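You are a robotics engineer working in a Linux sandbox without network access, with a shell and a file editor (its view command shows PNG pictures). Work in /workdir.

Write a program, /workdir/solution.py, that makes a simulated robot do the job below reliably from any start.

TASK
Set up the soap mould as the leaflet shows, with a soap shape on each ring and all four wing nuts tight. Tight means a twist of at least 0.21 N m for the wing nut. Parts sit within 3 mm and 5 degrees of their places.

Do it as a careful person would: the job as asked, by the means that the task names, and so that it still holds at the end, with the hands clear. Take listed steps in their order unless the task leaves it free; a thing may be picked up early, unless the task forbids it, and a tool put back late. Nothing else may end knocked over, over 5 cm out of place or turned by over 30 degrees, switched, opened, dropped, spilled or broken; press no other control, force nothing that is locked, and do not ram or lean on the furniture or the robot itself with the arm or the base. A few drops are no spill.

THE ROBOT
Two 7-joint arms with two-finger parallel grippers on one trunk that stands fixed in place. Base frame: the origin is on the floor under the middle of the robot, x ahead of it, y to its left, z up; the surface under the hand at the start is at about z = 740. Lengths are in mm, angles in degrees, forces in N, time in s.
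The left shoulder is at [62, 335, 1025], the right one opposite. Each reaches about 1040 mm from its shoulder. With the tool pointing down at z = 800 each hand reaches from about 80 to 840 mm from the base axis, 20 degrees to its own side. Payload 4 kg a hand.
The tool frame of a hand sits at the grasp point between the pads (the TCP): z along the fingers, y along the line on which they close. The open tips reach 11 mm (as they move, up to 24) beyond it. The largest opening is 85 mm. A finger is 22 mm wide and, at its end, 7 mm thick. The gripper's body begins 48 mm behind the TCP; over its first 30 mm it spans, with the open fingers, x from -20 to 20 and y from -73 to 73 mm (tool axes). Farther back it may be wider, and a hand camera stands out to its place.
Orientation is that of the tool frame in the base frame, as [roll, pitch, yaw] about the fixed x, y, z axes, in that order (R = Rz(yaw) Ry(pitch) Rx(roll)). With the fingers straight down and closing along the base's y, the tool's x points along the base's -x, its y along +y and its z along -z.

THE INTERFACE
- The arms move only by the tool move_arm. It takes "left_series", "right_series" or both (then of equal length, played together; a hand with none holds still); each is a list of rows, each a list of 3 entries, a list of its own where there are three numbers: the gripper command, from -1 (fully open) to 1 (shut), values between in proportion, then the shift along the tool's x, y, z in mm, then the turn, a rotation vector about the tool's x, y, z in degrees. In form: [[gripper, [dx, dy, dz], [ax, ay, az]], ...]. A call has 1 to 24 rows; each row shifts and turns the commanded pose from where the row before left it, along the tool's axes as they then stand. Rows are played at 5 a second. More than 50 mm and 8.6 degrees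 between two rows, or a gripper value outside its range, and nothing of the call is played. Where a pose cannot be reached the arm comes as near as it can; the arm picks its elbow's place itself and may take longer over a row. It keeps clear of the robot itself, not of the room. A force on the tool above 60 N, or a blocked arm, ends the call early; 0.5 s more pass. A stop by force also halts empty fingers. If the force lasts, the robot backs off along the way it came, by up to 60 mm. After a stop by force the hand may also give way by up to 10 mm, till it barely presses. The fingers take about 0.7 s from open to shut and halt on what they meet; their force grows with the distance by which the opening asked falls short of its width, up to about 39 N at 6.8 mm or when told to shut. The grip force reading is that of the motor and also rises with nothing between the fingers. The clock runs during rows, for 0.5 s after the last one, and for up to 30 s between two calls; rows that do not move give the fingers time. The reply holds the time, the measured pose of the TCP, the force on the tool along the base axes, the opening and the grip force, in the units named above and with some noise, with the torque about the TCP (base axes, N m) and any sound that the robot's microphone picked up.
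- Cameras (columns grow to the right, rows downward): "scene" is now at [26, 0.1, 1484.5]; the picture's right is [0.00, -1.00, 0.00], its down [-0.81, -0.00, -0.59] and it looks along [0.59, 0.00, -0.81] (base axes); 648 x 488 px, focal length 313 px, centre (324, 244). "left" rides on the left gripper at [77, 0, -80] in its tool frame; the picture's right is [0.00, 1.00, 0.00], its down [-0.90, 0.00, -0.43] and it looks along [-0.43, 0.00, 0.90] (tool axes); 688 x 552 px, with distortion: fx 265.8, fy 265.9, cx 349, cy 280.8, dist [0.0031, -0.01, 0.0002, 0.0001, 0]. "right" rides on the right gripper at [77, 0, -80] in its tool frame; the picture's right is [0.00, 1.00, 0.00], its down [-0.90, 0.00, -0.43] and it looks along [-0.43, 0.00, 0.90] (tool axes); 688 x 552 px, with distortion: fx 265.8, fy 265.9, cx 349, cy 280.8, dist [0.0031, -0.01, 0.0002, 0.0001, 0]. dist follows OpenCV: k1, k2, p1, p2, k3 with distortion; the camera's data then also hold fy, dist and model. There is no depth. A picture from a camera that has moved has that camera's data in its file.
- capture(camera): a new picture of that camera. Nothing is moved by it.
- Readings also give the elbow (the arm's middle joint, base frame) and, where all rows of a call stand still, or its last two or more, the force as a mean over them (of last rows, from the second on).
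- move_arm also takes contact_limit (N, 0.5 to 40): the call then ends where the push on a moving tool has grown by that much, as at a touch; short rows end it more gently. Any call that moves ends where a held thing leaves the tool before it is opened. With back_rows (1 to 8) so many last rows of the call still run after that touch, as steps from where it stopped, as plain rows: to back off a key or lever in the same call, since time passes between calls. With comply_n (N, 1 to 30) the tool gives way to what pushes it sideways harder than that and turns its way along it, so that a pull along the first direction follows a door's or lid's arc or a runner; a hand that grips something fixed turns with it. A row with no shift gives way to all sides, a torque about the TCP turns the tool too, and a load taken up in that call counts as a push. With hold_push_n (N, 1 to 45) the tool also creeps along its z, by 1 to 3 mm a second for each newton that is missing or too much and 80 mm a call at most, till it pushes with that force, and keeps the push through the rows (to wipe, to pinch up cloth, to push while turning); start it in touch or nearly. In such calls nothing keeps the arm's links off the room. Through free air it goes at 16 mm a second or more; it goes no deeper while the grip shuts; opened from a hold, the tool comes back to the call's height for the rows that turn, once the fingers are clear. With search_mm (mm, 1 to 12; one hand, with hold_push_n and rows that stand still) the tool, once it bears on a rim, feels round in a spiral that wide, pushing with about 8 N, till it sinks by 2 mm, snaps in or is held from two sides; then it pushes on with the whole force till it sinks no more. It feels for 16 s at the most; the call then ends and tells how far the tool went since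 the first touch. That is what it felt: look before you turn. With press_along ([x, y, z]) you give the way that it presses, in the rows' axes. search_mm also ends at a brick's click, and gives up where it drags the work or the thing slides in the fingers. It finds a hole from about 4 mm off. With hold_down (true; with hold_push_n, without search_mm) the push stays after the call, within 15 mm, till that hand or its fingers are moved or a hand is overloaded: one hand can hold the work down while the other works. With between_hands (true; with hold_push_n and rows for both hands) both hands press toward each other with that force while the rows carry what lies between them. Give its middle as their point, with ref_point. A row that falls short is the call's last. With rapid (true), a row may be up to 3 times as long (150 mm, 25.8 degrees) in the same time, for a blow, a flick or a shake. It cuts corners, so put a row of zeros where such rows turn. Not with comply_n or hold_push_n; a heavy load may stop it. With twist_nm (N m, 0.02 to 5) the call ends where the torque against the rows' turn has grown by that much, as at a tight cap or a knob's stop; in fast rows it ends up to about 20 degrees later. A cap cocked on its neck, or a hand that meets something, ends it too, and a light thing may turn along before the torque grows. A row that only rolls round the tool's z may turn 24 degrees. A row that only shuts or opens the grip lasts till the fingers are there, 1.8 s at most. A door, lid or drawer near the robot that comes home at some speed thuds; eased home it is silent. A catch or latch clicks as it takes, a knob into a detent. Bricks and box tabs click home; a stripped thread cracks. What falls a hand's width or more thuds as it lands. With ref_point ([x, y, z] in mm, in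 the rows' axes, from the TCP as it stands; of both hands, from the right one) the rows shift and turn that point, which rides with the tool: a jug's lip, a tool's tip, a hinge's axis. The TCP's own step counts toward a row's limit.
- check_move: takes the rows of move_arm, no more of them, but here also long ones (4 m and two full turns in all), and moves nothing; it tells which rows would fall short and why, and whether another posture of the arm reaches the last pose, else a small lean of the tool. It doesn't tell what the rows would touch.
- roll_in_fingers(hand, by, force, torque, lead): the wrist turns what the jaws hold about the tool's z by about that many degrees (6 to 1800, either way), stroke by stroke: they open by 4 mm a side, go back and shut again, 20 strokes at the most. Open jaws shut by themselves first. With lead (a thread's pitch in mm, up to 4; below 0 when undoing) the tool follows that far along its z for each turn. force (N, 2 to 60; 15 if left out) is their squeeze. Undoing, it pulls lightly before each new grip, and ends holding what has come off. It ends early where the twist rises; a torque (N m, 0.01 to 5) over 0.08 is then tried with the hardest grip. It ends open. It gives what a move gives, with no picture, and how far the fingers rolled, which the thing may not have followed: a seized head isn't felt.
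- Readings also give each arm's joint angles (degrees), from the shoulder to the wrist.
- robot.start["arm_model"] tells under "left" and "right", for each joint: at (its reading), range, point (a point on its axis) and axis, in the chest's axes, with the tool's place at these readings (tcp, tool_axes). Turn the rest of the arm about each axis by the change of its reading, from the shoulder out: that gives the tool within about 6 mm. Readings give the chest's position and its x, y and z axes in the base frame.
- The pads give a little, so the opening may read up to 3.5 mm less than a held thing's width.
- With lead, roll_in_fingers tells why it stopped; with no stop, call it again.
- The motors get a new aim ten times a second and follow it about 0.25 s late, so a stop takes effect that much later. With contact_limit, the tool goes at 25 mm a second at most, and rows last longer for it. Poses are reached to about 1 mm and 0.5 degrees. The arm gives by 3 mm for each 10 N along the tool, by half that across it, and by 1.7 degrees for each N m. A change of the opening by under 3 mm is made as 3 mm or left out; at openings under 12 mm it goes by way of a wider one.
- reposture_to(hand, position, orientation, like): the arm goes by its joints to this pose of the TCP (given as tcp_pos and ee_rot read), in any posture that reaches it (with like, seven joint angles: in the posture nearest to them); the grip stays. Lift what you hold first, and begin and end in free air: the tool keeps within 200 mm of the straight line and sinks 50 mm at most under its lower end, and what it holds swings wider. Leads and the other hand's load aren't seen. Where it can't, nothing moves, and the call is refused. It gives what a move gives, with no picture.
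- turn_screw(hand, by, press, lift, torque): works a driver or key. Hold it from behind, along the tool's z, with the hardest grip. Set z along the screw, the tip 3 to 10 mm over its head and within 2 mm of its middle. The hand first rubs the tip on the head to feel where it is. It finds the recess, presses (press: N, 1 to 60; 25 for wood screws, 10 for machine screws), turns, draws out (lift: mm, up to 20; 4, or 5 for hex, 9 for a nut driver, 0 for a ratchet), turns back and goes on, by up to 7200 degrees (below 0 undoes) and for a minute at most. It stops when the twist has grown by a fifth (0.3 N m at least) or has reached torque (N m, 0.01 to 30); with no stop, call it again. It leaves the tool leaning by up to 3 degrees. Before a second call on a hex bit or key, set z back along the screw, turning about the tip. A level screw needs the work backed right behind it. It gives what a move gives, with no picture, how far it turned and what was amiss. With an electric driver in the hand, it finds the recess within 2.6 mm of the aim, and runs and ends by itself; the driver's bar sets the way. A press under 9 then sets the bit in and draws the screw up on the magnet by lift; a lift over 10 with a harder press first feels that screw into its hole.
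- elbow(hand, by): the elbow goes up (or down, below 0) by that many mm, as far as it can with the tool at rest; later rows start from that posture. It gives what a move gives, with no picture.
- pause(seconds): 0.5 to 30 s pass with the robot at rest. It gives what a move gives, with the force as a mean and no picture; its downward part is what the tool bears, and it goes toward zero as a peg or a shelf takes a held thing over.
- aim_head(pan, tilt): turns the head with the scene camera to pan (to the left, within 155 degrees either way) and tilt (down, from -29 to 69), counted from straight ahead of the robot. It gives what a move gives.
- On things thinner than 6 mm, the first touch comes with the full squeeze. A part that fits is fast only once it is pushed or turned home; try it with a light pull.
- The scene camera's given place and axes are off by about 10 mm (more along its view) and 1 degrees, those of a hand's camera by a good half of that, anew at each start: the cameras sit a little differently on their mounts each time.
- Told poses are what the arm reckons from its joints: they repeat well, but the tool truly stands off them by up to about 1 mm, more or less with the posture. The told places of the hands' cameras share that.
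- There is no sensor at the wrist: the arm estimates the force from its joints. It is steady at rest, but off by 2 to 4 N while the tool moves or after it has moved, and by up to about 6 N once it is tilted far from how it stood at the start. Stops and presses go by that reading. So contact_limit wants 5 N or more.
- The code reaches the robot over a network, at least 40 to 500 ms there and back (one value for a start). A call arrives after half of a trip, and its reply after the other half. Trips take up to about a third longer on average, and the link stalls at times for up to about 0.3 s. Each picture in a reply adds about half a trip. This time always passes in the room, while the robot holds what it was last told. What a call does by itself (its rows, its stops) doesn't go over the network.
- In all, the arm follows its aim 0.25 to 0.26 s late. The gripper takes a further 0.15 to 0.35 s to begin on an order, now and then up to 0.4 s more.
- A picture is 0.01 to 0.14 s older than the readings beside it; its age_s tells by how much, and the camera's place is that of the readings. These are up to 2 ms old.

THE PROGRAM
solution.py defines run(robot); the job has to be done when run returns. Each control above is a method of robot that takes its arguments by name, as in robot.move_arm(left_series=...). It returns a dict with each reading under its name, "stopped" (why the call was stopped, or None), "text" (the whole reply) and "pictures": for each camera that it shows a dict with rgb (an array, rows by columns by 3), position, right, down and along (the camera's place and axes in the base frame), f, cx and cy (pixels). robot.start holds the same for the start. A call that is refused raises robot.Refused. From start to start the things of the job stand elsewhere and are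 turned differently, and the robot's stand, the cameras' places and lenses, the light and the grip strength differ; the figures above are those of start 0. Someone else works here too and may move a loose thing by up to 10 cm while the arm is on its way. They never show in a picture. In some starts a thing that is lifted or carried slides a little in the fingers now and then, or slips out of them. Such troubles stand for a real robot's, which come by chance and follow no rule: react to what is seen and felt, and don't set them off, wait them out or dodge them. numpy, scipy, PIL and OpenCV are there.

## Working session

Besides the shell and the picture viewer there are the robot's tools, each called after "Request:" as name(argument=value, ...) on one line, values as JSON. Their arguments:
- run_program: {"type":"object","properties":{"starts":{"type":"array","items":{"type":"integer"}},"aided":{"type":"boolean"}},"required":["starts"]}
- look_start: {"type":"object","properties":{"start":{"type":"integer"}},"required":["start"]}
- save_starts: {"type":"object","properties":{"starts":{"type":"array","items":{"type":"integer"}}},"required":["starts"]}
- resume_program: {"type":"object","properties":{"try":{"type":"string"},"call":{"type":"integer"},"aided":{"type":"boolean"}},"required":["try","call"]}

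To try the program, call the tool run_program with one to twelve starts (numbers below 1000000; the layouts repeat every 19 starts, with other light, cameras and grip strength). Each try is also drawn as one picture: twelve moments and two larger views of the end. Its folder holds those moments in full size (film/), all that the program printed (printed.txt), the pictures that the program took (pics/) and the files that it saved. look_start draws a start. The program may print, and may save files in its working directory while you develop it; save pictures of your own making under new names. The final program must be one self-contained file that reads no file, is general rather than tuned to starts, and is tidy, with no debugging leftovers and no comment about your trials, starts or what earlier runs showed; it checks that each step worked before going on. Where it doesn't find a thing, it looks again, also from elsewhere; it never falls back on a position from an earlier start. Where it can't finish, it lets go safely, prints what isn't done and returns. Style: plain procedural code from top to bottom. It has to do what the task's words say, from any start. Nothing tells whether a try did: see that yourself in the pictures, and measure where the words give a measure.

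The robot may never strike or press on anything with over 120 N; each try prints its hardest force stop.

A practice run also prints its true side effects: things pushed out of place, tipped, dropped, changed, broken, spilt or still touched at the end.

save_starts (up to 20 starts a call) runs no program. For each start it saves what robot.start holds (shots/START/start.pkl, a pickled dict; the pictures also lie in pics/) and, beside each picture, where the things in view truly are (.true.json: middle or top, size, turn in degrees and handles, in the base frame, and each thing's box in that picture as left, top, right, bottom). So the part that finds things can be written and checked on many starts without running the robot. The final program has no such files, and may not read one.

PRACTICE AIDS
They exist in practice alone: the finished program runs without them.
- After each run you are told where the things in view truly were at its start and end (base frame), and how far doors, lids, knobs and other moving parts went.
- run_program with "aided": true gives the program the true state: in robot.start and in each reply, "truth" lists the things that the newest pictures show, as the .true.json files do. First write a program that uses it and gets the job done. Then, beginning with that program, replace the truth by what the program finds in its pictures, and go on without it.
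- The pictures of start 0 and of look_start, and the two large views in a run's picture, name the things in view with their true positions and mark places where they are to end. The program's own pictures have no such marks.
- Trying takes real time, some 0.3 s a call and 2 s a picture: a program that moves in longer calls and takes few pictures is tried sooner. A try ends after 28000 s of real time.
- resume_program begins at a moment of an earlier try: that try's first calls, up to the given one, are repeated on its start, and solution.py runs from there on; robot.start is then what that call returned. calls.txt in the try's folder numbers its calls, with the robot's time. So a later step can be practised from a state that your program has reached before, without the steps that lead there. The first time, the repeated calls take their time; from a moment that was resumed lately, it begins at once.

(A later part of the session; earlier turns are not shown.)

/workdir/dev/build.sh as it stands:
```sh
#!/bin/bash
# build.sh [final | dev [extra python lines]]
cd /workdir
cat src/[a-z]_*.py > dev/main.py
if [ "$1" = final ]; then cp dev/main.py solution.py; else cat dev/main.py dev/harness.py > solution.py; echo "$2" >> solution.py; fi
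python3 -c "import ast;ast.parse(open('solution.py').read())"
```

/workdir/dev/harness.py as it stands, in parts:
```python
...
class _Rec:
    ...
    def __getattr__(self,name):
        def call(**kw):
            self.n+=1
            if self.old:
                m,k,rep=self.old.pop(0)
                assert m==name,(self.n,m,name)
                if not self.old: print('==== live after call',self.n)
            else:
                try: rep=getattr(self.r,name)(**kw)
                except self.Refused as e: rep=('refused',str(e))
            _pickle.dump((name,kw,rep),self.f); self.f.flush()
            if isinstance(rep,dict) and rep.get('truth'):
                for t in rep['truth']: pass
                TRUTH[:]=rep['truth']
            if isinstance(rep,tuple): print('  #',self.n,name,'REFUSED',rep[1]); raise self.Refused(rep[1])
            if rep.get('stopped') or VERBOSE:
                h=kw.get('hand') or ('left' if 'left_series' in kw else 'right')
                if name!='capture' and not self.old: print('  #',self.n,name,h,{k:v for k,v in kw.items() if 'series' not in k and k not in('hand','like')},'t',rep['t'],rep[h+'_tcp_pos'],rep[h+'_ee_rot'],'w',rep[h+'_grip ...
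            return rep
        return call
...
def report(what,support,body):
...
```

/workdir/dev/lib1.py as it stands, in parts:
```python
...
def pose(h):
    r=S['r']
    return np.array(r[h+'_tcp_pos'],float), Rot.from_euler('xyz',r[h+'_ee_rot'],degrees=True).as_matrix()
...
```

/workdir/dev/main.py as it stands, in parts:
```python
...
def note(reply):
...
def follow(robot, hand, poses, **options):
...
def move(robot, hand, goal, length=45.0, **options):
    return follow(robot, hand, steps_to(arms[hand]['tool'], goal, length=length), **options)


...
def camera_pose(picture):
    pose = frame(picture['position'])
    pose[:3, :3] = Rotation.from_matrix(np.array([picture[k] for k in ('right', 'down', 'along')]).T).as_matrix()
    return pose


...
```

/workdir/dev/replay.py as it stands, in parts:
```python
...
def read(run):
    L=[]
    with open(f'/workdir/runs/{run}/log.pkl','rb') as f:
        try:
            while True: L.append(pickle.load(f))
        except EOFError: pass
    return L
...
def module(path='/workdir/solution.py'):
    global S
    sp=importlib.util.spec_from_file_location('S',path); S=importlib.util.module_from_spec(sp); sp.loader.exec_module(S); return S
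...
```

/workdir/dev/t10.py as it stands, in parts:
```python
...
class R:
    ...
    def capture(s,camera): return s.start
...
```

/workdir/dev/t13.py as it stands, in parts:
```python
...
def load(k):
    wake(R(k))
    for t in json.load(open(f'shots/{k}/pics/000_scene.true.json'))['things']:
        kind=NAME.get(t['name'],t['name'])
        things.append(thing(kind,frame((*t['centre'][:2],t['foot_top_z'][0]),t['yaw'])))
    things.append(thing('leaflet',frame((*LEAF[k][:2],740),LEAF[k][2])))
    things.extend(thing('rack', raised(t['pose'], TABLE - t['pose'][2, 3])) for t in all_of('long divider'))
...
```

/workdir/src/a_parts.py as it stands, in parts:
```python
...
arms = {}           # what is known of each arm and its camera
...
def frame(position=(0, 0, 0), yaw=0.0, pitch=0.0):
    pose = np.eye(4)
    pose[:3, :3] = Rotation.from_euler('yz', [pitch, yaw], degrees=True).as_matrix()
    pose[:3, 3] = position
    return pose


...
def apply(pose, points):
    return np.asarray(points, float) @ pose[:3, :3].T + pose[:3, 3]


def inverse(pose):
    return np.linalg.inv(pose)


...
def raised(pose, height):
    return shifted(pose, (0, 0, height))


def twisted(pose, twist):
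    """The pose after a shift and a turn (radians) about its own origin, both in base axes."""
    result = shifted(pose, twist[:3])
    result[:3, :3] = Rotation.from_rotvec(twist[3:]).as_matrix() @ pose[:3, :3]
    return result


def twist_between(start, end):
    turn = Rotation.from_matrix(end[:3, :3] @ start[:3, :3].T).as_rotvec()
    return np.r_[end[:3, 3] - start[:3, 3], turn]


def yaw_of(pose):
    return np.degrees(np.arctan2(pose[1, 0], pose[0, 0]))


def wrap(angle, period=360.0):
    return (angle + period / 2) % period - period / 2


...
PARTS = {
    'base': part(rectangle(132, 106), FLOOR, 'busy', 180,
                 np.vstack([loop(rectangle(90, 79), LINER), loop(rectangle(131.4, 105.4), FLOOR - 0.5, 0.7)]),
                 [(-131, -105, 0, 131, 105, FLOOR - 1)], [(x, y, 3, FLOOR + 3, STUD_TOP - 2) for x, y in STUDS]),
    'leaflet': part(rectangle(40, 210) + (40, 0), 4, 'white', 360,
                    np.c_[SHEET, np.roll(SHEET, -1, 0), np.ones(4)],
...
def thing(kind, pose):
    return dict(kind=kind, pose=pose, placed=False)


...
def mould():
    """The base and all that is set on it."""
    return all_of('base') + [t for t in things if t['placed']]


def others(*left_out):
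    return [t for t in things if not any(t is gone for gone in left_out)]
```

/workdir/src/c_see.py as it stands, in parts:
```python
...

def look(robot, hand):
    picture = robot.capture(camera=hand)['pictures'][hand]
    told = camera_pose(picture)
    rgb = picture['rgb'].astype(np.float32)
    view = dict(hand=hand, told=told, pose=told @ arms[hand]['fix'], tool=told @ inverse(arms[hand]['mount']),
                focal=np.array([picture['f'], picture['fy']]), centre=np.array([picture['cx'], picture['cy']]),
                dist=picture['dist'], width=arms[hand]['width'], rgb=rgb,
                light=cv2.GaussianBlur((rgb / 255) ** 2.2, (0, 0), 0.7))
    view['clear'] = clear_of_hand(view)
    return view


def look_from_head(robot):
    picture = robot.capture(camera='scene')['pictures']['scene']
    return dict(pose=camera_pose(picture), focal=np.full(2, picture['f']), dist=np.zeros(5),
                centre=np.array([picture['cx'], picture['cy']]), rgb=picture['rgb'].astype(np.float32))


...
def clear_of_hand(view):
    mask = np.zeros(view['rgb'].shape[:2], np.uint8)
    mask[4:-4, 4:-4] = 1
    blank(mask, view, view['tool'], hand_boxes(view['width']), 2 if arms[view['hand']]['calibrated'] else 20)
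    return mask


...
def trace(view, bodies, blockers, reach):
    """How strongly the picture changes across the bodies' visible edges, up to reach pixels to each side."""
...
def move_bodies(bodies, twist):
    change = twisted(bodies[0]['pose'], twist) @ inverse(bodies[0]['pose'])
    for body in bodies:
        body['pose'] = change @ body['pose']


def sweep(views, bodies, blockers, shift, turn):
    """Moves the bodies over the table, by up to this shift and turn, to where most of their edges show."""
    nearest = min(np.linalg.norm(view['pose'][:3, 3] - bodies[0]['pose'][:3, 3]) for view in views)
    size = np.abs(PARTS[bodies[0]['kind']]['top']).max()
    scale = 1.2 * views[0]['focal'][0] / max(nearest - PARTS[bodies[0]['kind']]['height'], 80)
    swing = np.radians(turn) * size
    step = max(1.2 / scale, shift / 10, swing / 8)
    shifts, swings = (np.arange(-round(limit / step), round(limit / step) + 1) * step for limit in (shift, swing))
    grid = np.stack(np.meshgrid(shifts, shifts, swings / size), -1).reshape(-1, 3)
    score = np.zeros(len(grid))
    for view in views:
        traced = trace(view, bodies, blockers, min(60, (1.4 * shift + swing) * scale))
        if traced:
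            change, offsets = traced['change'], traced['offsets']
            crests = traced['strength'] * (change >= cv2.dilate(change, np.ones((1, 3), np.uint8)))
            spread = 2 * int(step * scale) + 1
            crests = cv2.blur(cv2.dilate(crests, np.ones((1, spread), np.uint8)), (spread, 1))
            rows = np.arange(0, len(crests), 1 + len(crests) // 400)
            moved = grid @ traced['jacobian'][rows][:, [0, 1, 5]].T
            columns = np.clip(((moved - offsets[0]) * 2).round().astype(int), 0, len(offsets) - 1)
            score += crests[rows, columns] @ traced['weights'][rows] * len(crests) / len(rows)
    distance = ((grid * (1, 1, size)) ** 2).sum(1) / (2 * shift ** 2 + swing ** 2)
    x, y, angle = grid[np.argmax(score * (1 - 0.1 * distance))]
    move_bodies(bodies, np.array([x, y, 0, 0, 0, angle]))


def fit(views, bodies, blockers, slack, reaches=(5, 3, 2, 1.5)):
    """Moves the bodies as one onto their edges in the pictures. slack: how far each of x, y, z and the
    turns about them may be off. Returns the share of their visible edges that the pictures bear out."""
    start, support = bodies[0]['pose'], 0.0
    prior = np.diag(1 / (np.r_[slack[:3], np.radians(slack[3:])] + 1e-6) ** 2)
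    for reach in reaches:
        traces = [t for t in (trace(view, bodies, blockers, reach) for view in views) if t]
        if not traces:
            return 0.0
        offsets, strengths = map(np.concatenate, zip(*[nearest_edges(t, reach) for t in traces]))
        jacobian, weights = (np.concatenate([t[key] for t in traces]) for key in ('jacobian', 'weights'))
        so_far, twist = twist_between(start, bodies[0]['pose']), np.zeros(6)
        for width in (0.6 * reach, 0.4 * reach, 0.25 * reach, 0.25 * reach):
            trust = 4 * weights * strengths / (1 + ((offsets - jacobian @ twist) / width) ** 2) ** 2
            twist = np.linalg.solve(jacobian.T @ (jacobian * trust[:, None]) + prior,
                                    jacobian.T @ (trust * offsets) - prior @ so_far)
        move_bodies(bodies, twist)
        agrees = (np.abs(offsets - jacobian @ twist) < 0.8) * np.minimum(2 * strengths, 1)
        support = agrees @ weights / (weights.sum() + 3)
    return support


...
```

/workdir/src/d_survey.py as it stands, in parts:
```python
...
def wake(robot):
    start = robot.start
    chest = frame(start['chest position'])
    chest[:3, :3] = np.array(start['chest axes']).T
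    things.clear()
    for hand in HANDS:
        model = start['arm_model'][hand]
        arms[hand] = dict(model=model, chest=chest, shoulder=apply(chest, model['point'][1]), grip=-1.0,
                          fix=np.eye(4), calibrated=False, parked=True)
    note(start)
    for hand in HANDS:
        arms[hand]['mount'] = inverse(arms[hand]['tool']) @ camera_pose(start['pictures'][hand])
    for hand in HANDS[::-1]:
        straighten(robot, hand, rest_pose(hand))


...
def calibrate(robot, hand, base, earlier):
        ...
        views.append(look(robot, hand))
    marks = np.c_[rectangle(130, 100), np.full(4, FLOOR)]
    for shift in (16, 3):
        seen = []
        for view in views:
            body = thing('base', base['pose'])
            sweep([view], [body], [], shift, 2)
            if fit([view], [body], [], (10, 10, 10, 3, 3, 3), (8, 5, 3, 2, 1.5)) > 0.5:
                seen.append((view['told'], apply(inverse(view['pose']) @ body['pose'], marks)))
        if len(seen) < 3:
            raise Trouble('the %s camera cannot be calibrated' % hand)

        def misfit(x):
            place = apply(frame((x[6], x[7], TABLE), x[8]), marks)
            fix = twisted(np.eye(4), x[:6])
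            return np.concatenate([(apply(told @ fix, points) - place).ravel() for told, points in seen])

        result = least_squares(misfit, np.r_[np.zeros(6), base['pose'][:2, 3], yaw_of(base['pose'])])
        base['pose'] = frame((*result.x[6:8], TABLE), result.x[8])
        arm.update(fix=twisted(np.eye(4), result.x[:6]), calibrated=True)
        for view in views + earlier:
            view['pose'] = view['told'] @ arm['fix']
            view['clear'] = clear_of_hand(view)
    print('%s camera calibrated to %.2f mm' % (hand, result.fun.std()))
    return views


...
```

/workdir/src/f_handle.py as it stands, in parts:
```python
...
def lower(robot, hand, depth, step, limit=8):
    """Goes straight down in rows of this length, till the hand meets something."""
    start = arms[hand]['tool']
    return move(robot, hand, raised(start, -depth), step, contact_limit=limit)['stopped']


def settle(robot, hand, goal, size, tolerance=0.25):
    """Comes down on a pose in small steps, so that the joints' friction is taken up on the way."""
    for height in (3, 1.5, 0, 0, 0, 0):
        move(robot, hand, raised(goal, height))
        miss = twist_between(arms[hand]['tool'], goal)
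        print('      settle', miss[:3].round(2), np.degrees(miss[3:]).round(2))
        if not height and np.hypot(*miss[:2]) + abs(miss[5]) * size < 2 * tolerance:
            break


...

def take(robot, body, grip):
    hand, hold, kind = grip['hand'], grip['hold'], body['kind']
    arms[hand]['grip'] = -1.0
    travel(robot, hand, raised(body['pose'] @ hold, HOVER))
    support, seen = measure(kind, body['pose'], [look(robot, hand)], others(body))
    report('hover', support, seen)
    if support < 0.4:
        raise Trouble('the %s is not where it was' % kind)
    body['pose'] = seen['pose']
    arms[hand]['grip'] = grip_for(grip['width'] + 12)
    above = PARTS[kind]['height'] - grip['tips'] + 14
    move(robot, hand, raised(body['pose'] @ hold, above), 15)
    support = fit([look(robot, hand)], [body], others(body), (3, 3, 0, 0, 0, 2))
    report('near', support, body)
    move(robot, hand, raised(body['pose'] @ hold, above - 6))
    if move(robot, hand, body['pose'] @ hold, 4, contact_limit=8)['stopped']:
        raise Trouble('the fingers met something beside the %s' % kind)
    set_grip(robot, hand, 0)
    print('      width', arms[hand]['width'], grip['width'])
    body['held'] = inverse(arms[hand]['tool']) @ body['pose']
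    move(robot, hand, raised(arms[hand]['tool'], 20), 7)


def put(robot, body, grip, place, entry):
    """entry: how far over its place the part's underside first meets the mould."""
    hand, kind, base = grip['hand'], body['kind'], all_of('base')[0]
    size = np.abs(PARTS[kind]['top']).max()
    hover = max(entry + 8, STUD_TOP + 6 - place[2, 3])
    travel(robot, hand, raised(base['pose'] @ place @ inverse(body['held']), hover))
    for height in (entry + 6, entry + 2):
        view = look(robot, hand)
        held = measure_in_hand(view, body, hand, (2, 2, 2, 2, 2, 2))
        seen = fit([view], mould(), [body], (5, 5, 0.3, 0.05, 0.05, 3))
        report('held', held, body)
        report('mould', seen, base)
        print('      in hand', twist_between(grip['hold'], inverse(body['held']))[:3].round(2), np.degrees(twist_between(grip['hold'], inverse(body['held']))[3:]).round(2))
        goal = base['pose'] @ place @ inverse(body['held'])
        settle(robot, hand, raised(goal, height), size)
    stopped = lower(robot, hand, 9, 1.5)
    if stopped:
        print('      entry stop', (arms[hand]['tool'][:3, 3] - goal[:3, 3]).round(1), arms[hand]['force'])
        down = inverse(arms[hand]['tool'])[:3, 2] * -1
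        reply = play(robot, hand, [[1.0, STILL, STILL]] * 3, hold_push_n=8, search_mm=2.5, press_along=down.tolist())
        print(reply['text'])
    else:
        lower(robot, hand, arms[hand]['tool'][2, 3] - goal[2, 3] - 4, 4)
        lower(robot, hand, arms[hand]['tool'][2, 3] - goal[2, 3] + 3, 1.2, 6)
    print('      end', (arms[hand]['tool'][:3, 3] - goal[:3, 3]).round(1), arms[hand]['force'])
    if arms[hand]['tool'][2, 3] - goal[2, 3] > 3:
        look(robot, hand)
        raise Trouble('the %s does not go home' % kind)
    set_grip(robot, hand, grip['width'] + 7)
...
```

View /workdir/dev/g.png

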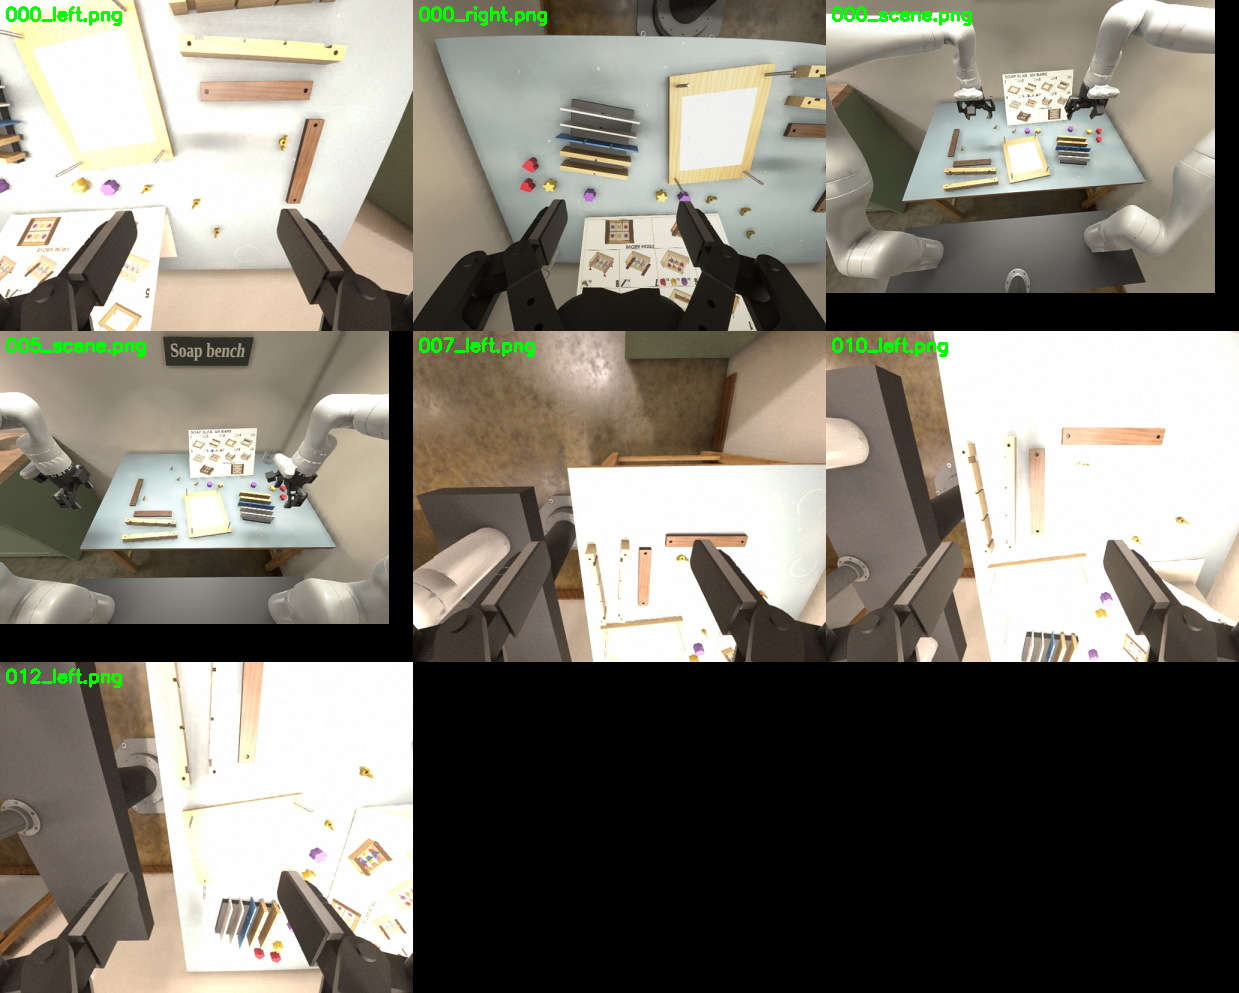

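Request:
save_starts(starts=[100,101,102,103,104,105,106,107,108,109,110,111,112,113,114,115,116,117,118,119])

```text
shots/100: start.pkl, pics/000_scene.true.json, pics/000_right.true.json, pics/000_left.true.json
shots/101: start.pkl, pics/000_scene.true.json, pics/000_right.true.json, pics/000_left.true.json
shots/102: start.pkl, pics/000_scene.true.json, pics/000_right.true.json, pics/000_left.true.json
shots/103: start.pkl, pics/000_scene.true.json, pics/000_right.true.json, pics/000_left.true.json
shots/104: start.pkl, pics/000_scene.true.json, pics/000_right.true.json, pics/000_left.true.json
shots/105: start.pkl, pics/000_scene.true.json, pics/000_right.true.json, pics/000_left.true.json
shots/106: start.pkl, pics/000_scene.true.json, pics/000_right.true.json, pics/000_left.true.json
shots/107: start.pkl, pics/000_scene.true.json, pics/000_right.true.json, pics/000_left.true.json
shots/108: start.pkl, pics/000_scene.true.json, pics/000_right.true.json, pics/000_left.true.json
shots/109: start.pkl, pics/000_scene.true.json, pics/000_right.true.json, pics/000_left.true.json
shots/110: start.pkl, pics/000_scene.true.json, pics/000_right.true.json, pics/000_left.true.json
shots/111: start.pkl, pics/000_scene.true.json, pics/000_right.true.json, pics/000_left.true.json
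shots/112: start.pkl, pics/000_scene.true.json, pics/000_right.true.json, pics/000_left.true.json
shots/113: start.pkl, pics/000_scene.true.json, pics/000_right.true.json, pics/000_left.true.json
shots/114: start.pkl, pics/000_scene.true.json, pics/000_right.true.json, pics/000_left.true.json
shots/115: start.pkl, pics/000_scene.true.json, pics/000_right.true.json, pics/000_left.true.json
shots/116: start.pkl, pics/000_scene.true.json, pics/000_right.true.json, pics/000_left.true.json
shots/117: start.pkl, pics/000_scene.true.json, pics/000_right.true.json, pics/000_left.true.json
shots/118: start.pkl, pics/000_scene.true.json, pics/000_right.true.json, pics/000_left.true.json
shots/119: start.pkl, pics/000_scene.true.json, pics/000_right.true.json, pics/000_left.true.json
```

```bash
cd /workdir; cat > dev/expo.py <<'E'
import cv2,glob,numpy as np,os,sys
R=[]
for k in sorted(map(int,os.listdir('/workdir/shots'))):
    for h in ('left','right','scene'):
        f=f'/workdir/shots/{k}/pics/000_{h}.png'
        im=cv2.imread(f); g=im.mean(2)
        gg=g.astype(np.float32); lap=cv2.Laplacian(gg,cv2.CV_32F)
        R.append((np.percentile(g,70),k,h,100*(g>250).mean(),np.median(np.abs(lap)),np.percentile(np.abs(cv2.Sobel(cv2.GaussianBlur(gg,(0,0),0.5),cv2.CV_32F,1,0)),99.8),im.reshape(-1,3).mean(0)/g.mean(),f))
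H=[r for r in R if r[2]!='scene']
H.sort()
print(' '.join('%d%s:%d/%d%%'%(r[1],r[2][0],r[0],r[3]) for r in H))
S=sorted(r for r in R if r[2]=='scene'); print(' '.join('%d:%d/%d%%'%(r[1],r[0],r[3]) for r in S))
pick=H[:2]+H[-3:]+sorted(H,key=lambda r:r[4])[-2:]+sorted(H,key=lambda r:r[5]/r[0])[:1]+sorted(H,key=lambda r:r[6][0]-r[6][2])[::len(H)-1]+S[:1]+S[-1:]
ims=[]
for r in pick:
    im=cv2.resize(cv2.imread(r[-1]),(400,320),interpolation=cv2.INTER_AREA); cv2.putText(im,'%d %s'%r[1:3],(5,20),0,.6,(0,255,0),2); ims.append(im)
cv2.imwrite('/workdir/dev/g.png',np.vstack([np.hstack(ims[i:i+4]) for i in (0,4,8)]))
E
python3 dev/expo.py
```

```text
111r:114/0% 117r:123/0% 113l:125/0% 107r:128/0% 112r:132/0% 5r:133/0% 116r:135/0% 119r:135/0% 5l:136/0% 113r:137/0% 3r:139/0% 12r:139/0% 16r:140/2% 7r:141/0% 13r:142/0% 104l:144/0% 102l:144/0% 108r:144/0% 101r:146/1% 8r:146/0% 112l:147/0% 118l:147/0% 2l:147/0% 1r:148/2% 100r:148/3% 4r:150/2% 104r:151/0% 1l:152/1% 17r:152/2% 103r:153/2% 105r:154/2% 12l:154/1% 115r:154/2% 0r:155/2% 109r:155/1% 116l:155/0% 101l:156/0% 13l:157/2% 102r:157/0% 114r:157/3% 14l:158/0% 111l:158/2% 4l:159/3% 118r:159/2% 103l:160/0% 6r:160/2% 14r:161/3% 6l:163/0% 15r:164/4% 105l:164/0% 11r:164/0% 0l:165/0% 18r:165/0% 106l:166/0% 107l:166/2% 100l:166/3% 2r:167/3% 110l:167/5% 3l:168/0% 16l:168/2% 110r:168/4% 15l:169/5% 117l:172/2% 10l:173/5% 119l:173/5% 11l:173/1% 10r:174/4% 108l:174/4% 115l:175/0% 9r:176/0% 106r:176/3% 7l:177/3% 18l:182/3% 109l:187/3% 114l:190/5% 17l:195/5% 8l:198/5% 9l:248/28%
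108:113/0% 103:120/0% 5:125/0% 107:126/0% 17:127/0% 119:127/0% 101:128/0% 117:130/0% 12:131/2% 111:132/1% 105:133/0% 113:134/0% 1:134/0% 4:136/1% 6:136/0% 16:138/1% 10:138/1% 109:138/1% 114:139/0% 15:140/0% 115:140/1% 116:140/2% 118:140/1% 100:141/1% 104:141/1% 0:142/0% 110:143/0% 14:143/2% 3:144/1% 112:147/2% 13:148/1% 7:149/3% 8:151/2% 18:153/0% 11:155/0% 2:155/2% 106:156/3% 102:161/4% 9:167/5%
```

View /workdir/dev/g.png

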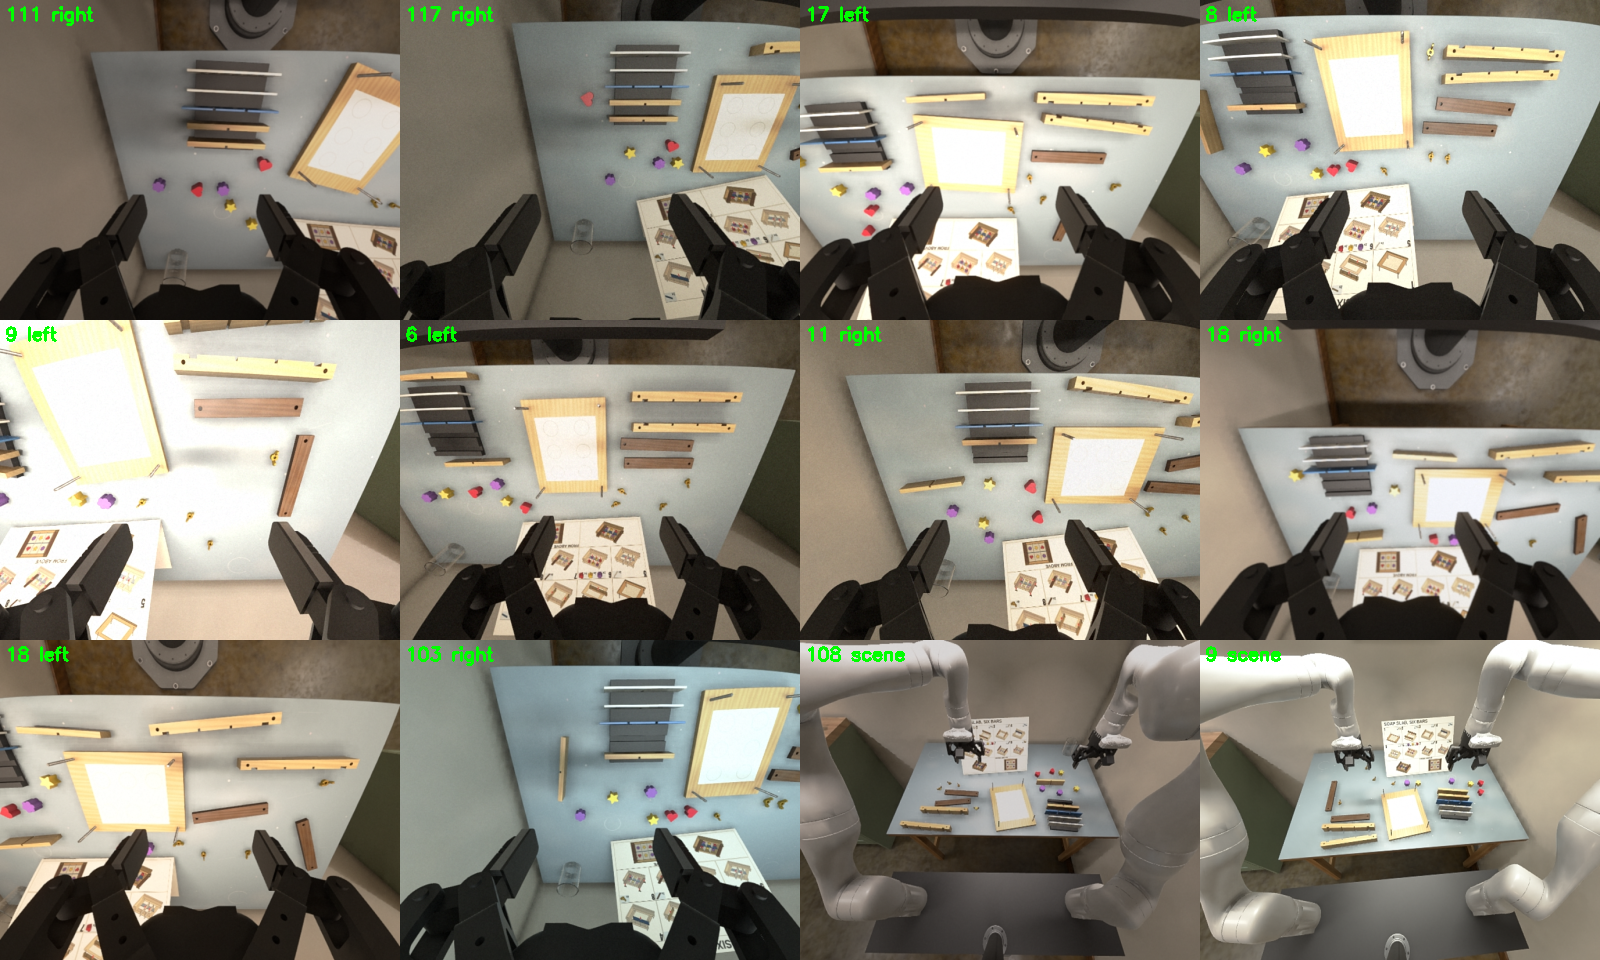

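```bash
cd /workdir; cat > /tmp/x.py <<'E'
import sys; sys.path.insert(0,'/workdir/dev')
from replay import *
S=module()
from scipy.spatial.transform import Rotation as R
def tool(rep,h):
    p=S.frame(rep[h+'_tcp_pos']); p[:3,:3]=R.from_euler('xyz',rep[h+'_ee_rot'],degrees=True).as_matrix(); return p
for k in sorted(map(int,os.listdir('shots'))):
    st=pickle.load(open(f'shots/{k}/start.pkl','rb')); out=''
    for h in S.HANDS:
        p=st['pictures'][h]; m=S.inverse(tool(st,h))@S.camera_pose(p)
        out+=' %s %.1f f%d %s |'%(m[:3,3].round(1),R.from_matrix(m[:3,:3]).as_euler('xyz',degrees=True)[0],p['f'],p['rgb'].shape[1])
    if k<19 or k in (104,105,106): print(k,out,st['pictures']['scene']['f'])
print(list(map(float,p['right'])))
E
python3 /tmp/x.py
```

```text
0  [ 75.9  -1.2 -79.7] -25.5 f265 688 | [ 77.3  -0.4 -78.3] -25.6 f265 688 | 313.0
1  [ 76.1   0.1 -79.9] -25.5 f265 688 | [ 76.6  -0.3 -78.9] -25.5 f265 688 | 308.6
2  [ 78.   -1.1 -79.5] -25.6 f265 688 | [ 78.1  -0.  -78.4] -25.5 f265 688 | 261.6
3  [ 78.5   0.4 -79.6] -25.5 f265 688 | [ 77.5   0.5 -78.6] -25.4 f265 688 | 310.9
4  [ 75.5   0.8 -79.7] -25.5 f265 688 | [ 76.3   0.1 -78.3] -25.5 f265 688 | 291.4
5  [ 76.8   1.  -80. ] -25.4 f265 688 | [ 76.5   0.4 -78.7] -25.4 f265 688 | 297.5
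6  [ 76.3   1.3 -79.5] -25.5 f265 688 | [ 76.5   0.4 -78.4] -25.5 f265 688 | 304.6
7  [ 77.6  -1.3 -79.7] -25.6 f265 688 | [ 77.6  -0.2 -78.3] -25.6 f265 688 | 331.4
8  [ 76.1  -0.7 -79.9] -25.6 f265 688 | [ 77.3  -0.5 -78.5] -25.6 f265 688 | 300.1
9  [ 77.5   0.9 -79.9] -25.4 f265 688 | [ 77.    0.5 -78.9] -25.4 f265 688 | 256.6
10  [ 77.7   1.1 -79.7] -25.4 f265 688 | [ 76.7   0.3 -78.7] -25.5 f265 688 | 250.3
11  [ 77.3   1.6 -79.8] -25.5 f265 688 | [ 76.8   0.5 -78.5] -25.5 f265 688 | 271.5
12  [ 75.9  -1.4 -79.6] -25.4 f265 688 | [ 77.   -0.5 -78.4] -25.5 f265 688 | 286.5
13  [ 75.6  -0.6 -79.8] -25.5 f265 688 | [ 76.6  -0.5 -78.5] -25.5 f265 688 | 243.5
14  [ 75.9  -0.7 -79.9] -25.4 f265 688 | [ 76.8  -0.5 -78.7] -25.5 f265 688 | 322.5
15  [ 77.8   1.3 -79.4] -25.5 f265 688 | [ 77.    0.2 -78.6] -25.5 f265 688 | 291.1
16  [ 78.2  -0.4 -79.5] -25.5 f265 688 | [ 77.2   0.2 -78.7] -25.5 f265 688 | 258.4
17  [ 78.4   0.9 -79.7] -25.5 f265 688 | [ 77.3   0.6 -78.2] -25.5 f265 688 | 286.7
18  [ 76.8  -1.2 -79.6] -25.4 f265 688 | [ 77.1  -0.6 -78.6] -25.4 f265 688 | 248.4
104  [ 79.2   0.4 -79.3] -25.5 f265 688 | [ 77.1   0.5 -78.7] -25.5 f265 688 | 319.9
105  [ 75.7   0.5 -79.6] -25.5 f265 688 | [ 76.3   0.1 -78.5] -25.4 f265 688 | 314.7
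106  [ 76.2   1.3 -79.7] -25.4 f265 688 | [ 76.3   0.2 -77.9] -25.3 f265 688 | 270.5
[-0.0015, 1.0, 0.002]
```

```bash
cd /workdir; python3 - <<'E'
s=open('src/c_see.py').read()
a=s.index('def look(robot'); b=s.index('def look_from_head')
s=s[:a]+'''def look(robot, hand):
    arm = arms[hand]
    note(robot.pause(seconds=0.5))
    picture = robot.capture(camera=hand)['pictures'][hand]
    rgb = picture['rgb'].astype(np.float32)
    view = dict(hand=hand, tool=arm['tool'], pose=arm['tool'] @ arm['mount'], width=arm['width'],
                focal=np.array([picture['f'], picture['fy']]), centre=np.array([picture['cx'], picture['cy']]),
                dist=picture['dist'], rgb=rgb, light=cv2.GaussianBlur((rgb / 255) ** 2.2, (0, 0), 0.7))
    view['clear'] = clear_of_hand(view)
    return view


'''+s[b:]
a=s.index('def sweep('); b=s.index('def fit(')
s=s[:a]+'''def sweep(views, bodies, blockers, shift, turn, plane=np.eye(4)):
    """Moves the bodies in the x-y plane of this frame, by up to a shift and a turn about the
    first one's origin, to where most of their edges show."""
    model = PARTS[bodies[0]['kind']]
    top = apply(bodies[0]['pose'], (0, 0, model['height']))
    scale = views[0]['focal'][0] / max(min(np.linalg.norm(view['pose'][:3, 3] - top) for view in views) / 1.2, 70)
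    size = np.abs(model['top']).max()
    swing = np.radians(turn) * size
    step = max(1.2 / scale, shift / 10, swing / 8)
    shifts, swings = (np.arange(-round(limit / step), round(limit / step) + 1) * step for limit in (shift, swing))
    grid = np.stack(np.meshgrid(shifts, shifts, swings), -1).reshape(-1, 3)
    twists = np.c_[grid[:, :2] @ plane[:3, :2].T, np.outer(grid[:, 2] / size, plane[:3, 2])]
    score = np.zeros(len(grid))
    for view in views:
        traced = trace(view, bodies, blockers, min(60, (1.4 * shift + swing) * scale))
        if traced:
            change, offsets = traced['change'], traced['offsets']
            crests = traced['strength'] * (change >= cv2.dilate(change, np.ones((1, 3), np.uint8)))
            spread = 2 * int(step * scale) + 1
            crests = cv2.blur(cv2.dilate(crests, np.ones((1, spread), np.uint8)), (spread, 1))
            rows = np.arange(0, len(crests), 1 + len(crests) // 400)
            columns = ((twists @ traced['jacobian'][rows].T - offsets[0]) * 2).round().astype(int)
            shown = crests[rows, np.clip(columns, 0, len(offsets) - 1)]
            score += shown @ traced['weights'][rows] * len(crests) / len(rows)
    distance = (grid ** 2).sum(1) / (2 * shift ** 2 + swing ** 2)
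    move_bodies(bodies, twists[np.argmax(score * (1 - 0.1 * distance))])


'''+s[b:]
open('src/c_see.py','w').write(s)

s=open('src/d_survey.py').read()
s=s.replace("fix=np.eye(4), calibrated","calibrated")
s=s.replace("seen.append((view['told'], ","seen.append((view['tool'], ")
s=s.replace('''            fix = twisted(np.eye(4), x[:6])
            return np.concatenate([(apply(told @ fix, points) - place).ravel() for told, points in seen])
''','''            mount = twisted(arm['mount'], x[:6])
            return np.concatenate([(apply(tool @ mount, points) - place).ravel() for tool, points in seen])
''').replace("arm.update(fix=twisted(np.eye(4), result.x[:6]), calibrated=True)","arm.update(mount=twisted(arm['mount'], result.x[:6]), calibrated=True)").replace("view['pose'] = view['told'] @ arm['fix']","view['pose'] = view['tool'] @ arm['mount']")
open('src/d_survey.py','w').write(s)

s=open('src/f_handle.py').read()
a=s.index('def settle('); b=s.index('def take(')
s=s[:a]+'''def line_up(robot, hand, body, goal):
    """Brings the held part's underside to this pose. The joints stick against small turns, so
    a tilt is left as it is, and a turn is made by way of a larger one."""
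    size = np.abs(PARTS[body['kind']]['top']).max()
    for _ in range(7):
        tool = arms[hand]['tool']
        now = tool @ body['held']
        shift, turn = goal[:3, 3] - now[:3, 3], wrap(yaw_of(goal) - yaw_of(now))
        askew = abs(np.radians(turn)) * size > 0.28
        print('      line up', shift.round(2), round(turn, 2))
        if not askew and np.hypot(*shift[:2]) < 0.33 and abs(shift[2]) < 1.5:
            break
        shift[:2] *= 0.7
        turns = (np.sign(turn) * -1.0, 0.7 * turn) if askew else (0,)
        follow(robot, hand, [twisted(now, np.r_[shift, 0, 0, np.radians(by)]) @ inverse(body['held']) for by in turns])


def measure_in_hand(view, body):
    """Updates how the part sits in the fingers, and tells how well it is seen there."""
    results = []
    for slid in (False, True):
        seen = thing(body['kind'], view['tool'] @ body['held'])
        if slid:
            sweep([view], [seen], others(body), 10, 8, view['tool'][:, [2, 0, 1, 3]])
        results.append((fit([view], [seen], others(body), (2, 2, 2, 2, 2, 2), (8, 5, 3, 2, 1.5)), seen))
        if results[0][0] > 0.8:
            break
    support, seen = max(results, key=lambda result: result[0])
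    body.update(pose=seen['pose'], held=inverse(view['tool']) @ seen['pose'])
    return support


'''+s[b:]
s=s.replace('''    body['held'] = inverse(arms[hand]['tool']) @ body['pose']
''','''    body['held'] = inverse(hold)
''')
a=s.index("    for height in (entry + 6"); b=s.index("    stopped = lower(robot, hand, 9")
s=s[:a]+'''    for height in (entry + 6, entry + 3):
        view = look(robot, hand)
        held = measure_in_hand(view, body)
        seen = fit([view], mould(), [body], (5, 5, 0.3, 0.02, 0.02, 3))
        report('held', held, body)
        report('mould', seen, base)
        print('      in hand', twist_between(grip['hold'], inverse(body['held']))[:3].round(2), np.degrees(twist_between(grip['hold'], inverse(body['held']))[3:]).round(2))
        goal = base['pose'] @ place @ inverse(body['held'])
        if height == entry + 6:
            move(robot, hand, raised(goal, height))
    line_up(robot, hand, body, raised(base['pose'] @ place, height))
'''+s[b:]
s=s.replace("print(reply['text'])","print([l for l in reply['text'].split('\\n') if 'first touch' in l])").replace("    size = np.abs(PARTS[kind]['top']).max()\n    hover","    hover").replace("(5, 5, 0.3, 0.05, 0.05, 3)","(5, 5, 0.3, 0.02, 0.02, 3)")
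open('src/f_handle.py','w').write(s)
s=open('dev/harness.py').read()
s=s.replace("""rep['stopped'] or '',[l for l in rep['text'].split('\\n') if ':' not in l[:32] or l.startswith(('sound','heard'))])""","""(rep['stopped'] or '')[:110],[l[:150] for l in rep['text'].split('\\n') if not l.startswith(('t:','left_','right_','chest','head','stopped','left joints','right joints'))])""").replace("k not in('hand','like')","k not in('hand','like','press_along')")
open('dev/harness.py','w').write(s)
E
dev/build.sh dev ""
```

```text
(no output)
```

Request:
run_program(starts=[10,13], aided=true)

```text
start 10: the program crashed; ended at 249 s after 123 calls; force stops 0; side effects: sm rack is still touched; picture: runs/010_start10/film.png
truly, at the start (base frame, mm): mould base middle [525.0, -34.0, 781.0], turned -91.0 degrees; long divider middle [397.0, -286.0, 768.0], turned -86.0 degrees; long wall middle [334.0, 303.0, 760.0], turned -91.0 degrees; end wall middle [431.0, -283.0, 768.0], turned -86.0 degrees; cross divider middle [333.0, -291.0, 768.0], turned -86.0 degrees; clamp bar middle [455.0, 294.0, 746.0], turned 97.0 degrees; long wall middle [390.0, 276.0, 760.0], turned 88.0 degrees; end wall middle [468.0, -280.0, 768.0], turned -86.0 degrees; cross divider middle [365.0, -288.0, 768.0], turned -86.0 degrees; clamp bar middle [524.0, 254.0, 746.0], turned -86.0 degrees; soap heart middle [613.0, -424.0, 752.0], turned 121.0 degrees; soap star middle [357.0, -462.0, 752.0], turned 162.0 degrees; soap flower middle [739.0, -410.0, 752.0], turned 97.0 degrees; soap flower middle [531.0, -261.0, 752.0], turned -154.0 degrees; soap star middle [461.0, -419.0, 752.0], turned 50.0 degrees; soap heart middle [543.0, -366.0, 752.0], turned -87.0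 degrees
truly, at the end (base frame, mm): mould base middle [525.0, -34.0, 781.0], turned -91.0 degrees; long divider middle [397.0, -286.0, 768.0], turned -86.0 degrees; long wall middle [436.0, -32.0, 778.0], turned -91.0 degrees; end wall middle [431.0, -283.0, 768.0], turned -86.0 degrees; cross divider middle [333.0, -291.0, 768.0], turned -86.0 degrees; clamp bar middle [455.0, 294.0, 746.0], turned 97.0 degrees; long wall middle [615.0, -37.0, 778.0], turned 89.0 degrees; end wall middle [468.0, -280.0, 768.0], turned -86.0 degrees; cross divider middle [365.0, -288.0, 768.0], turned -86.0 degrees; clamp bar middle [524.0, 254.0, 746.0], turned -86.0 degrees; soap star middle [357.0, -462.0, 752.0], turned 162.0 degrees; soap flower middle [739.0, -410.0, 752.0], turned 97.0 degrees; soap flower middle [531.0, -261.0, 752.0], turned -154.0 degrees; soap star middle [461.0, -419.0, 752.0], turned 50.0 degrees; soap heart middle [543.0, -366.0, 752.0], turned -87.0 degrees; wing nut middle [331.0, 56.0, 749.0], turned -131.0 degrees
.4 0.1 0. ] 0.2
      width 20.0 20.0
      held long wall 0.98 [436.08 -31.76 850.16] -91.14 err [0.1 0.2 0.2] -0.1
      mould base 0.96 [525.66 -34.4  781.76] 88.46 err [ 0.7 -0.4  0.8] -0.5
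      in hand [ 0.16  0.09 -0.72] [ 0.23 -0.47 -0.16]
      held long wall 0.97 [436.1  -31.61 849.53] -91.65 err [ 0.1 -0.6  0.5] 0.3
      mould base 0.96 [525.7  -34.49 781.87] 88.5 err [ 0.7 -0.5  0.9] -0.5
      in hand [ 0.15  0.1  -0.68] [ 0.18 -0.48 -0.15]
      line up [-0.38 -0.58 -3.14] 0.15
      line up [-0.38 -0.12  0.68] 0.15
      line up [-0.29  0.18 -1.12] -0.35
      line up [0.52 0.24 0.7 ] 0.15
      line up [-0.38  0.11  0.02] 0.15
      line up [-0.16 -0.73  0.33] 0.05
      line up [-0.26  0.51 -0.58] 0.05
  # 109 move_arm right {'contact_limit': 6} t 223.9 [435.5, -42.2, 794.0] [-179.9, -0.5, -91.6] w 20.0 F [-2.5, 0.3, 0.3] M [-0.18, -0.13, 0.15] stopped in row 7 (right hand): the force on the tool changed by as much as was asked; the commanded pose now l []
      end [-0.1  0.1  0.2] [-2.5  0.3  0.3]
      after long wall 0.94 [435.82 -32.4  778.2 ] -91.51 err [-0.2 -0.4  0.2] -0.5
      mould base 0.96 [525.73 -34.43 781.73] 88.52 err [ 0.7 -0.4  0.7] -0.5
   placed long wall [-0.28 -0.1  -0.07] [-0.11 -0.02 -0.03]
end wall right 150
      hover end wall 0.93 [ 468.42 -280.37  760.  ] -85.64 err [ 0.4 -0.4 -8. ] 0.4
      near end wall 0.80 [ 468.51 -280.22  760.  ] -85.73 err [ 0.5 -0.2 -8. ] 0.3
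  # 123 move_arm right {'contact_limit': 8} t 249.3 [468.2, -280.0, 781.9] [-180.0, 0.1, 94.2] w 24.0 F [-0.9, 0.9, 1.3] M [-0.19, -0.18, 0.03] stopped in row 9 (right hand): the force on the tool changed by as much as was asked; the commanded pose now l []
Traceback (most recent call last):
  File "solution.py", line 1103, in run
    _run(_Rec(robot,REPLAY,NCALL))
    ~~~~^^^^^^^^^^^^^^^^^^^^^^^^^^
  File "solution.py", line 1056, in run
    set_part(robot, 'end wall', frame((x, 0, FLOOR), yaw), 40)
    ~~~~~~~~^^^^^^^^^^^^^^^^^^^^^^^^^^^^^^^^^^^^^^^^^^^^^^^^^^
  File "solution.py", line 1044, in set_part
    take(robot, body, grip)
    ~~~~^^^^^^^^^^^^^^^^^^^
  File "solution.py", line 988, in take
    raise Trouble('the fingers met something beside the %s' % kind)
<run_path>.Trouble: the fingers met something beside the end wall

start 13: the program crashed; ended at 241 s after 145 calls; force stops 0; side effects: sm rack is still touched; picture: runs/010_start13/film.png
truly, at the start (base frame, mm): mould base middle [494.0, -76.0, 781.0], turned -170.0 degrees; long divider middle [438.0, -351.0, 768.0], turned -95.0 degrees; long wall middle [362.0, 365.0, 760.0], turned 85.0 degrees; end wall middle [472.0, -353.0, 768.0], turned -95.0 degrees; cross divider middle [375.0, -345.0, 768.0], turned -95.0 degrees; clamp bar middle [512.0, 259.0, 746.0], turned -84.0 degrees; long wall middle [452.0, 289.0, 760.0], turned 89.0 degrees; end wall middle [651.0, -322.0, 760.0], turned 89.0 degrees; cross divider middle [406.0, -348.0, 768.0], turned -95.0 degrees; clamp bar middle [575.0, 219.0, 746.0], turned -93.0 degrees; soap heart middle [745.0, -350.0, 752.0], turned -171.0 degrees; soap star middle [608.0, -476.0, 752.0], turned 101.0 degrees; soap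 flower middle [607.0, -268.0, 752.0], turned 30.0 degrees; soap flower middle [581.0, -368.0, 752.0], turned -19.0 degrees; soap star middle [733.0, -408.0, 752.0], turned 39.0 degrees; soap heart middle [717.0, -254.0, 752.0], turned -89.0 degrees
truly, at the end (base frame, mm): mould base middle [494.0, -76.0, 781.0], turned -170.0 degrees; long divider middle [438.0, -351.0, 768.0], turned -95.0 degrees; long wall middle [479.0, 13.0, 778.0], turned -170.0 degrees; end wall middle [472.0, -353.0, 768.0], turned -95.0 degrees; cross divider middle [375.0, -345.0, 768.0], turned -95.0 degrees; clamp bar middle [512.0, 259.0, 746.0], turned -84.0 degrees; long wall middle [510.0, -165.0, 778.0], turned 10.0 degrees; end wall middle [651.0, -322.0, 760.0], turned 89.0 degrees; cross divider middle [406.0, -348.0, 768.0], turned -95.0 degrees; clamp bar middle [575.0, 219.0, 746.0], turned -93.0 degrees; soap heart middle [745.0, -350.0, 752.0], turned -171.0 degrees; soap star middle [608.0, -476.0, 752.0], turned 101.0 degrees; soap flower middle [607.0, -268.0, 752.0], turned 30.0 degrees; soap flower middle [581.0, -368.0, 752.0], turned -19.0 degrees; soap star middle [733.0, -408.0, 752.0], turned 39.0 degrees; soap heart middle [717.0, -254.0, 752.0], turned -89.0 degrees
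0.17
      line up [-0.31  0.62  0.35] 0.17
      line up [ 0.09 -0.58 -0.65] 0.17
      line up [-0.19  0.61  0.15] 0.15
      line up [-0.11 -0.48  0.45] 0.17
      line up [-0.11 -0.18 -0.35] 0.17
      end [ 1.9 -6.9 -3.4] [-0.4  0.8  0. ]
      after end wall 0.55 [589.35 -59.27 779.77] 99.98 err [-61.6 262.7  19.8] 11.0
      mould base 0.95 [494.28 -74.52 781.18] 10.04 err [0.3 1.5 0.2] 0.0
   placed end wall [-0.84 -1.01  2.09] [ 1.51  0.35 -0.06]
end wall right 152
  # 138 move_arm right {} t 228.8 [484.0, -292.4, 893.9] [179.5, -0.8, 71.3] w 85.1 F [0.4, 0.4, -0.1] M [-0.04, 0.26, -0.03] stopped in row 22 (right hand): the arm was blocked (upper arm on something outside); the commanded pose is no ['the right upper arm leant on something, up to 63 N', 'hardest press of base, trunk or arm so far: 69 N', 'stops so far: 2']
      hover end wall 0.92 [ 471.74 -354.84  760.  ] 85.21 err [-0.3 -1.8 -8. ] -179.8
  # 141 move_arm right {} t 233.7 [477.7, -311.1, 857.1] [-179.9, -0.3, -3.7] w 24.4 F [0.1, 0.0, 0.5] M [0.06, 0.34, 0.04] stopped in row 12 (right hand): the arm was blocked (upper arm on something outside); the commanded pose is no ['the right upper arm leant on something, up to 51 N', 'hardest press of base, trunk or arm so far: 69 N', 'stops so far: 3']
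      near end wall 0.82 [ 469.2 -354.5  760. ] 85.23 err [-2.8 -1.5 -8. ] -179.8
  # 145 move_arm right {'contact_limit': 8} t 240.6 [470.2, -354.1, 782.3] [179.9, 0.0, -94.5] w 24.0 F [-0.2, -0.7, 0.4] M [0.18, 0.19, 0.07] stopped in row 9 (right hand): the force on the tool changed by as much as was asked; the commanded pose now l ['hardest press of base, trunk or arm so far: 69 N', 'stops so far: 3']
Traceback (most recent call last):
  File "solution.py", line 1103, in run
    _run(_Rec(robot,REPLAY,NCALL))
    ~~~~^^^^^^^^^^^^^^^^^^^^^^^^^^
  File "solution.py", line 1056, in run
    set_part(robot, 'end wall', frame((x, 0, FLOOR), yaw), 40)
    ~~~~~~~~^^^^^^^^^^^^^^^^^^^^^^^^^^^^^^^^^^^^^^^^^^^^^^^^^^
  File "solution.py", line 1044, in set_part
    take(robot, body, grip)
    ~~~~^^^^^^^^^^^^^^^^^^^
  File "solution.py", line 988, in take
    raise Trouble('the fingers met something beside the %s' % kind)
<run_path>.Trouble: the fingers met something beside the end wall
```

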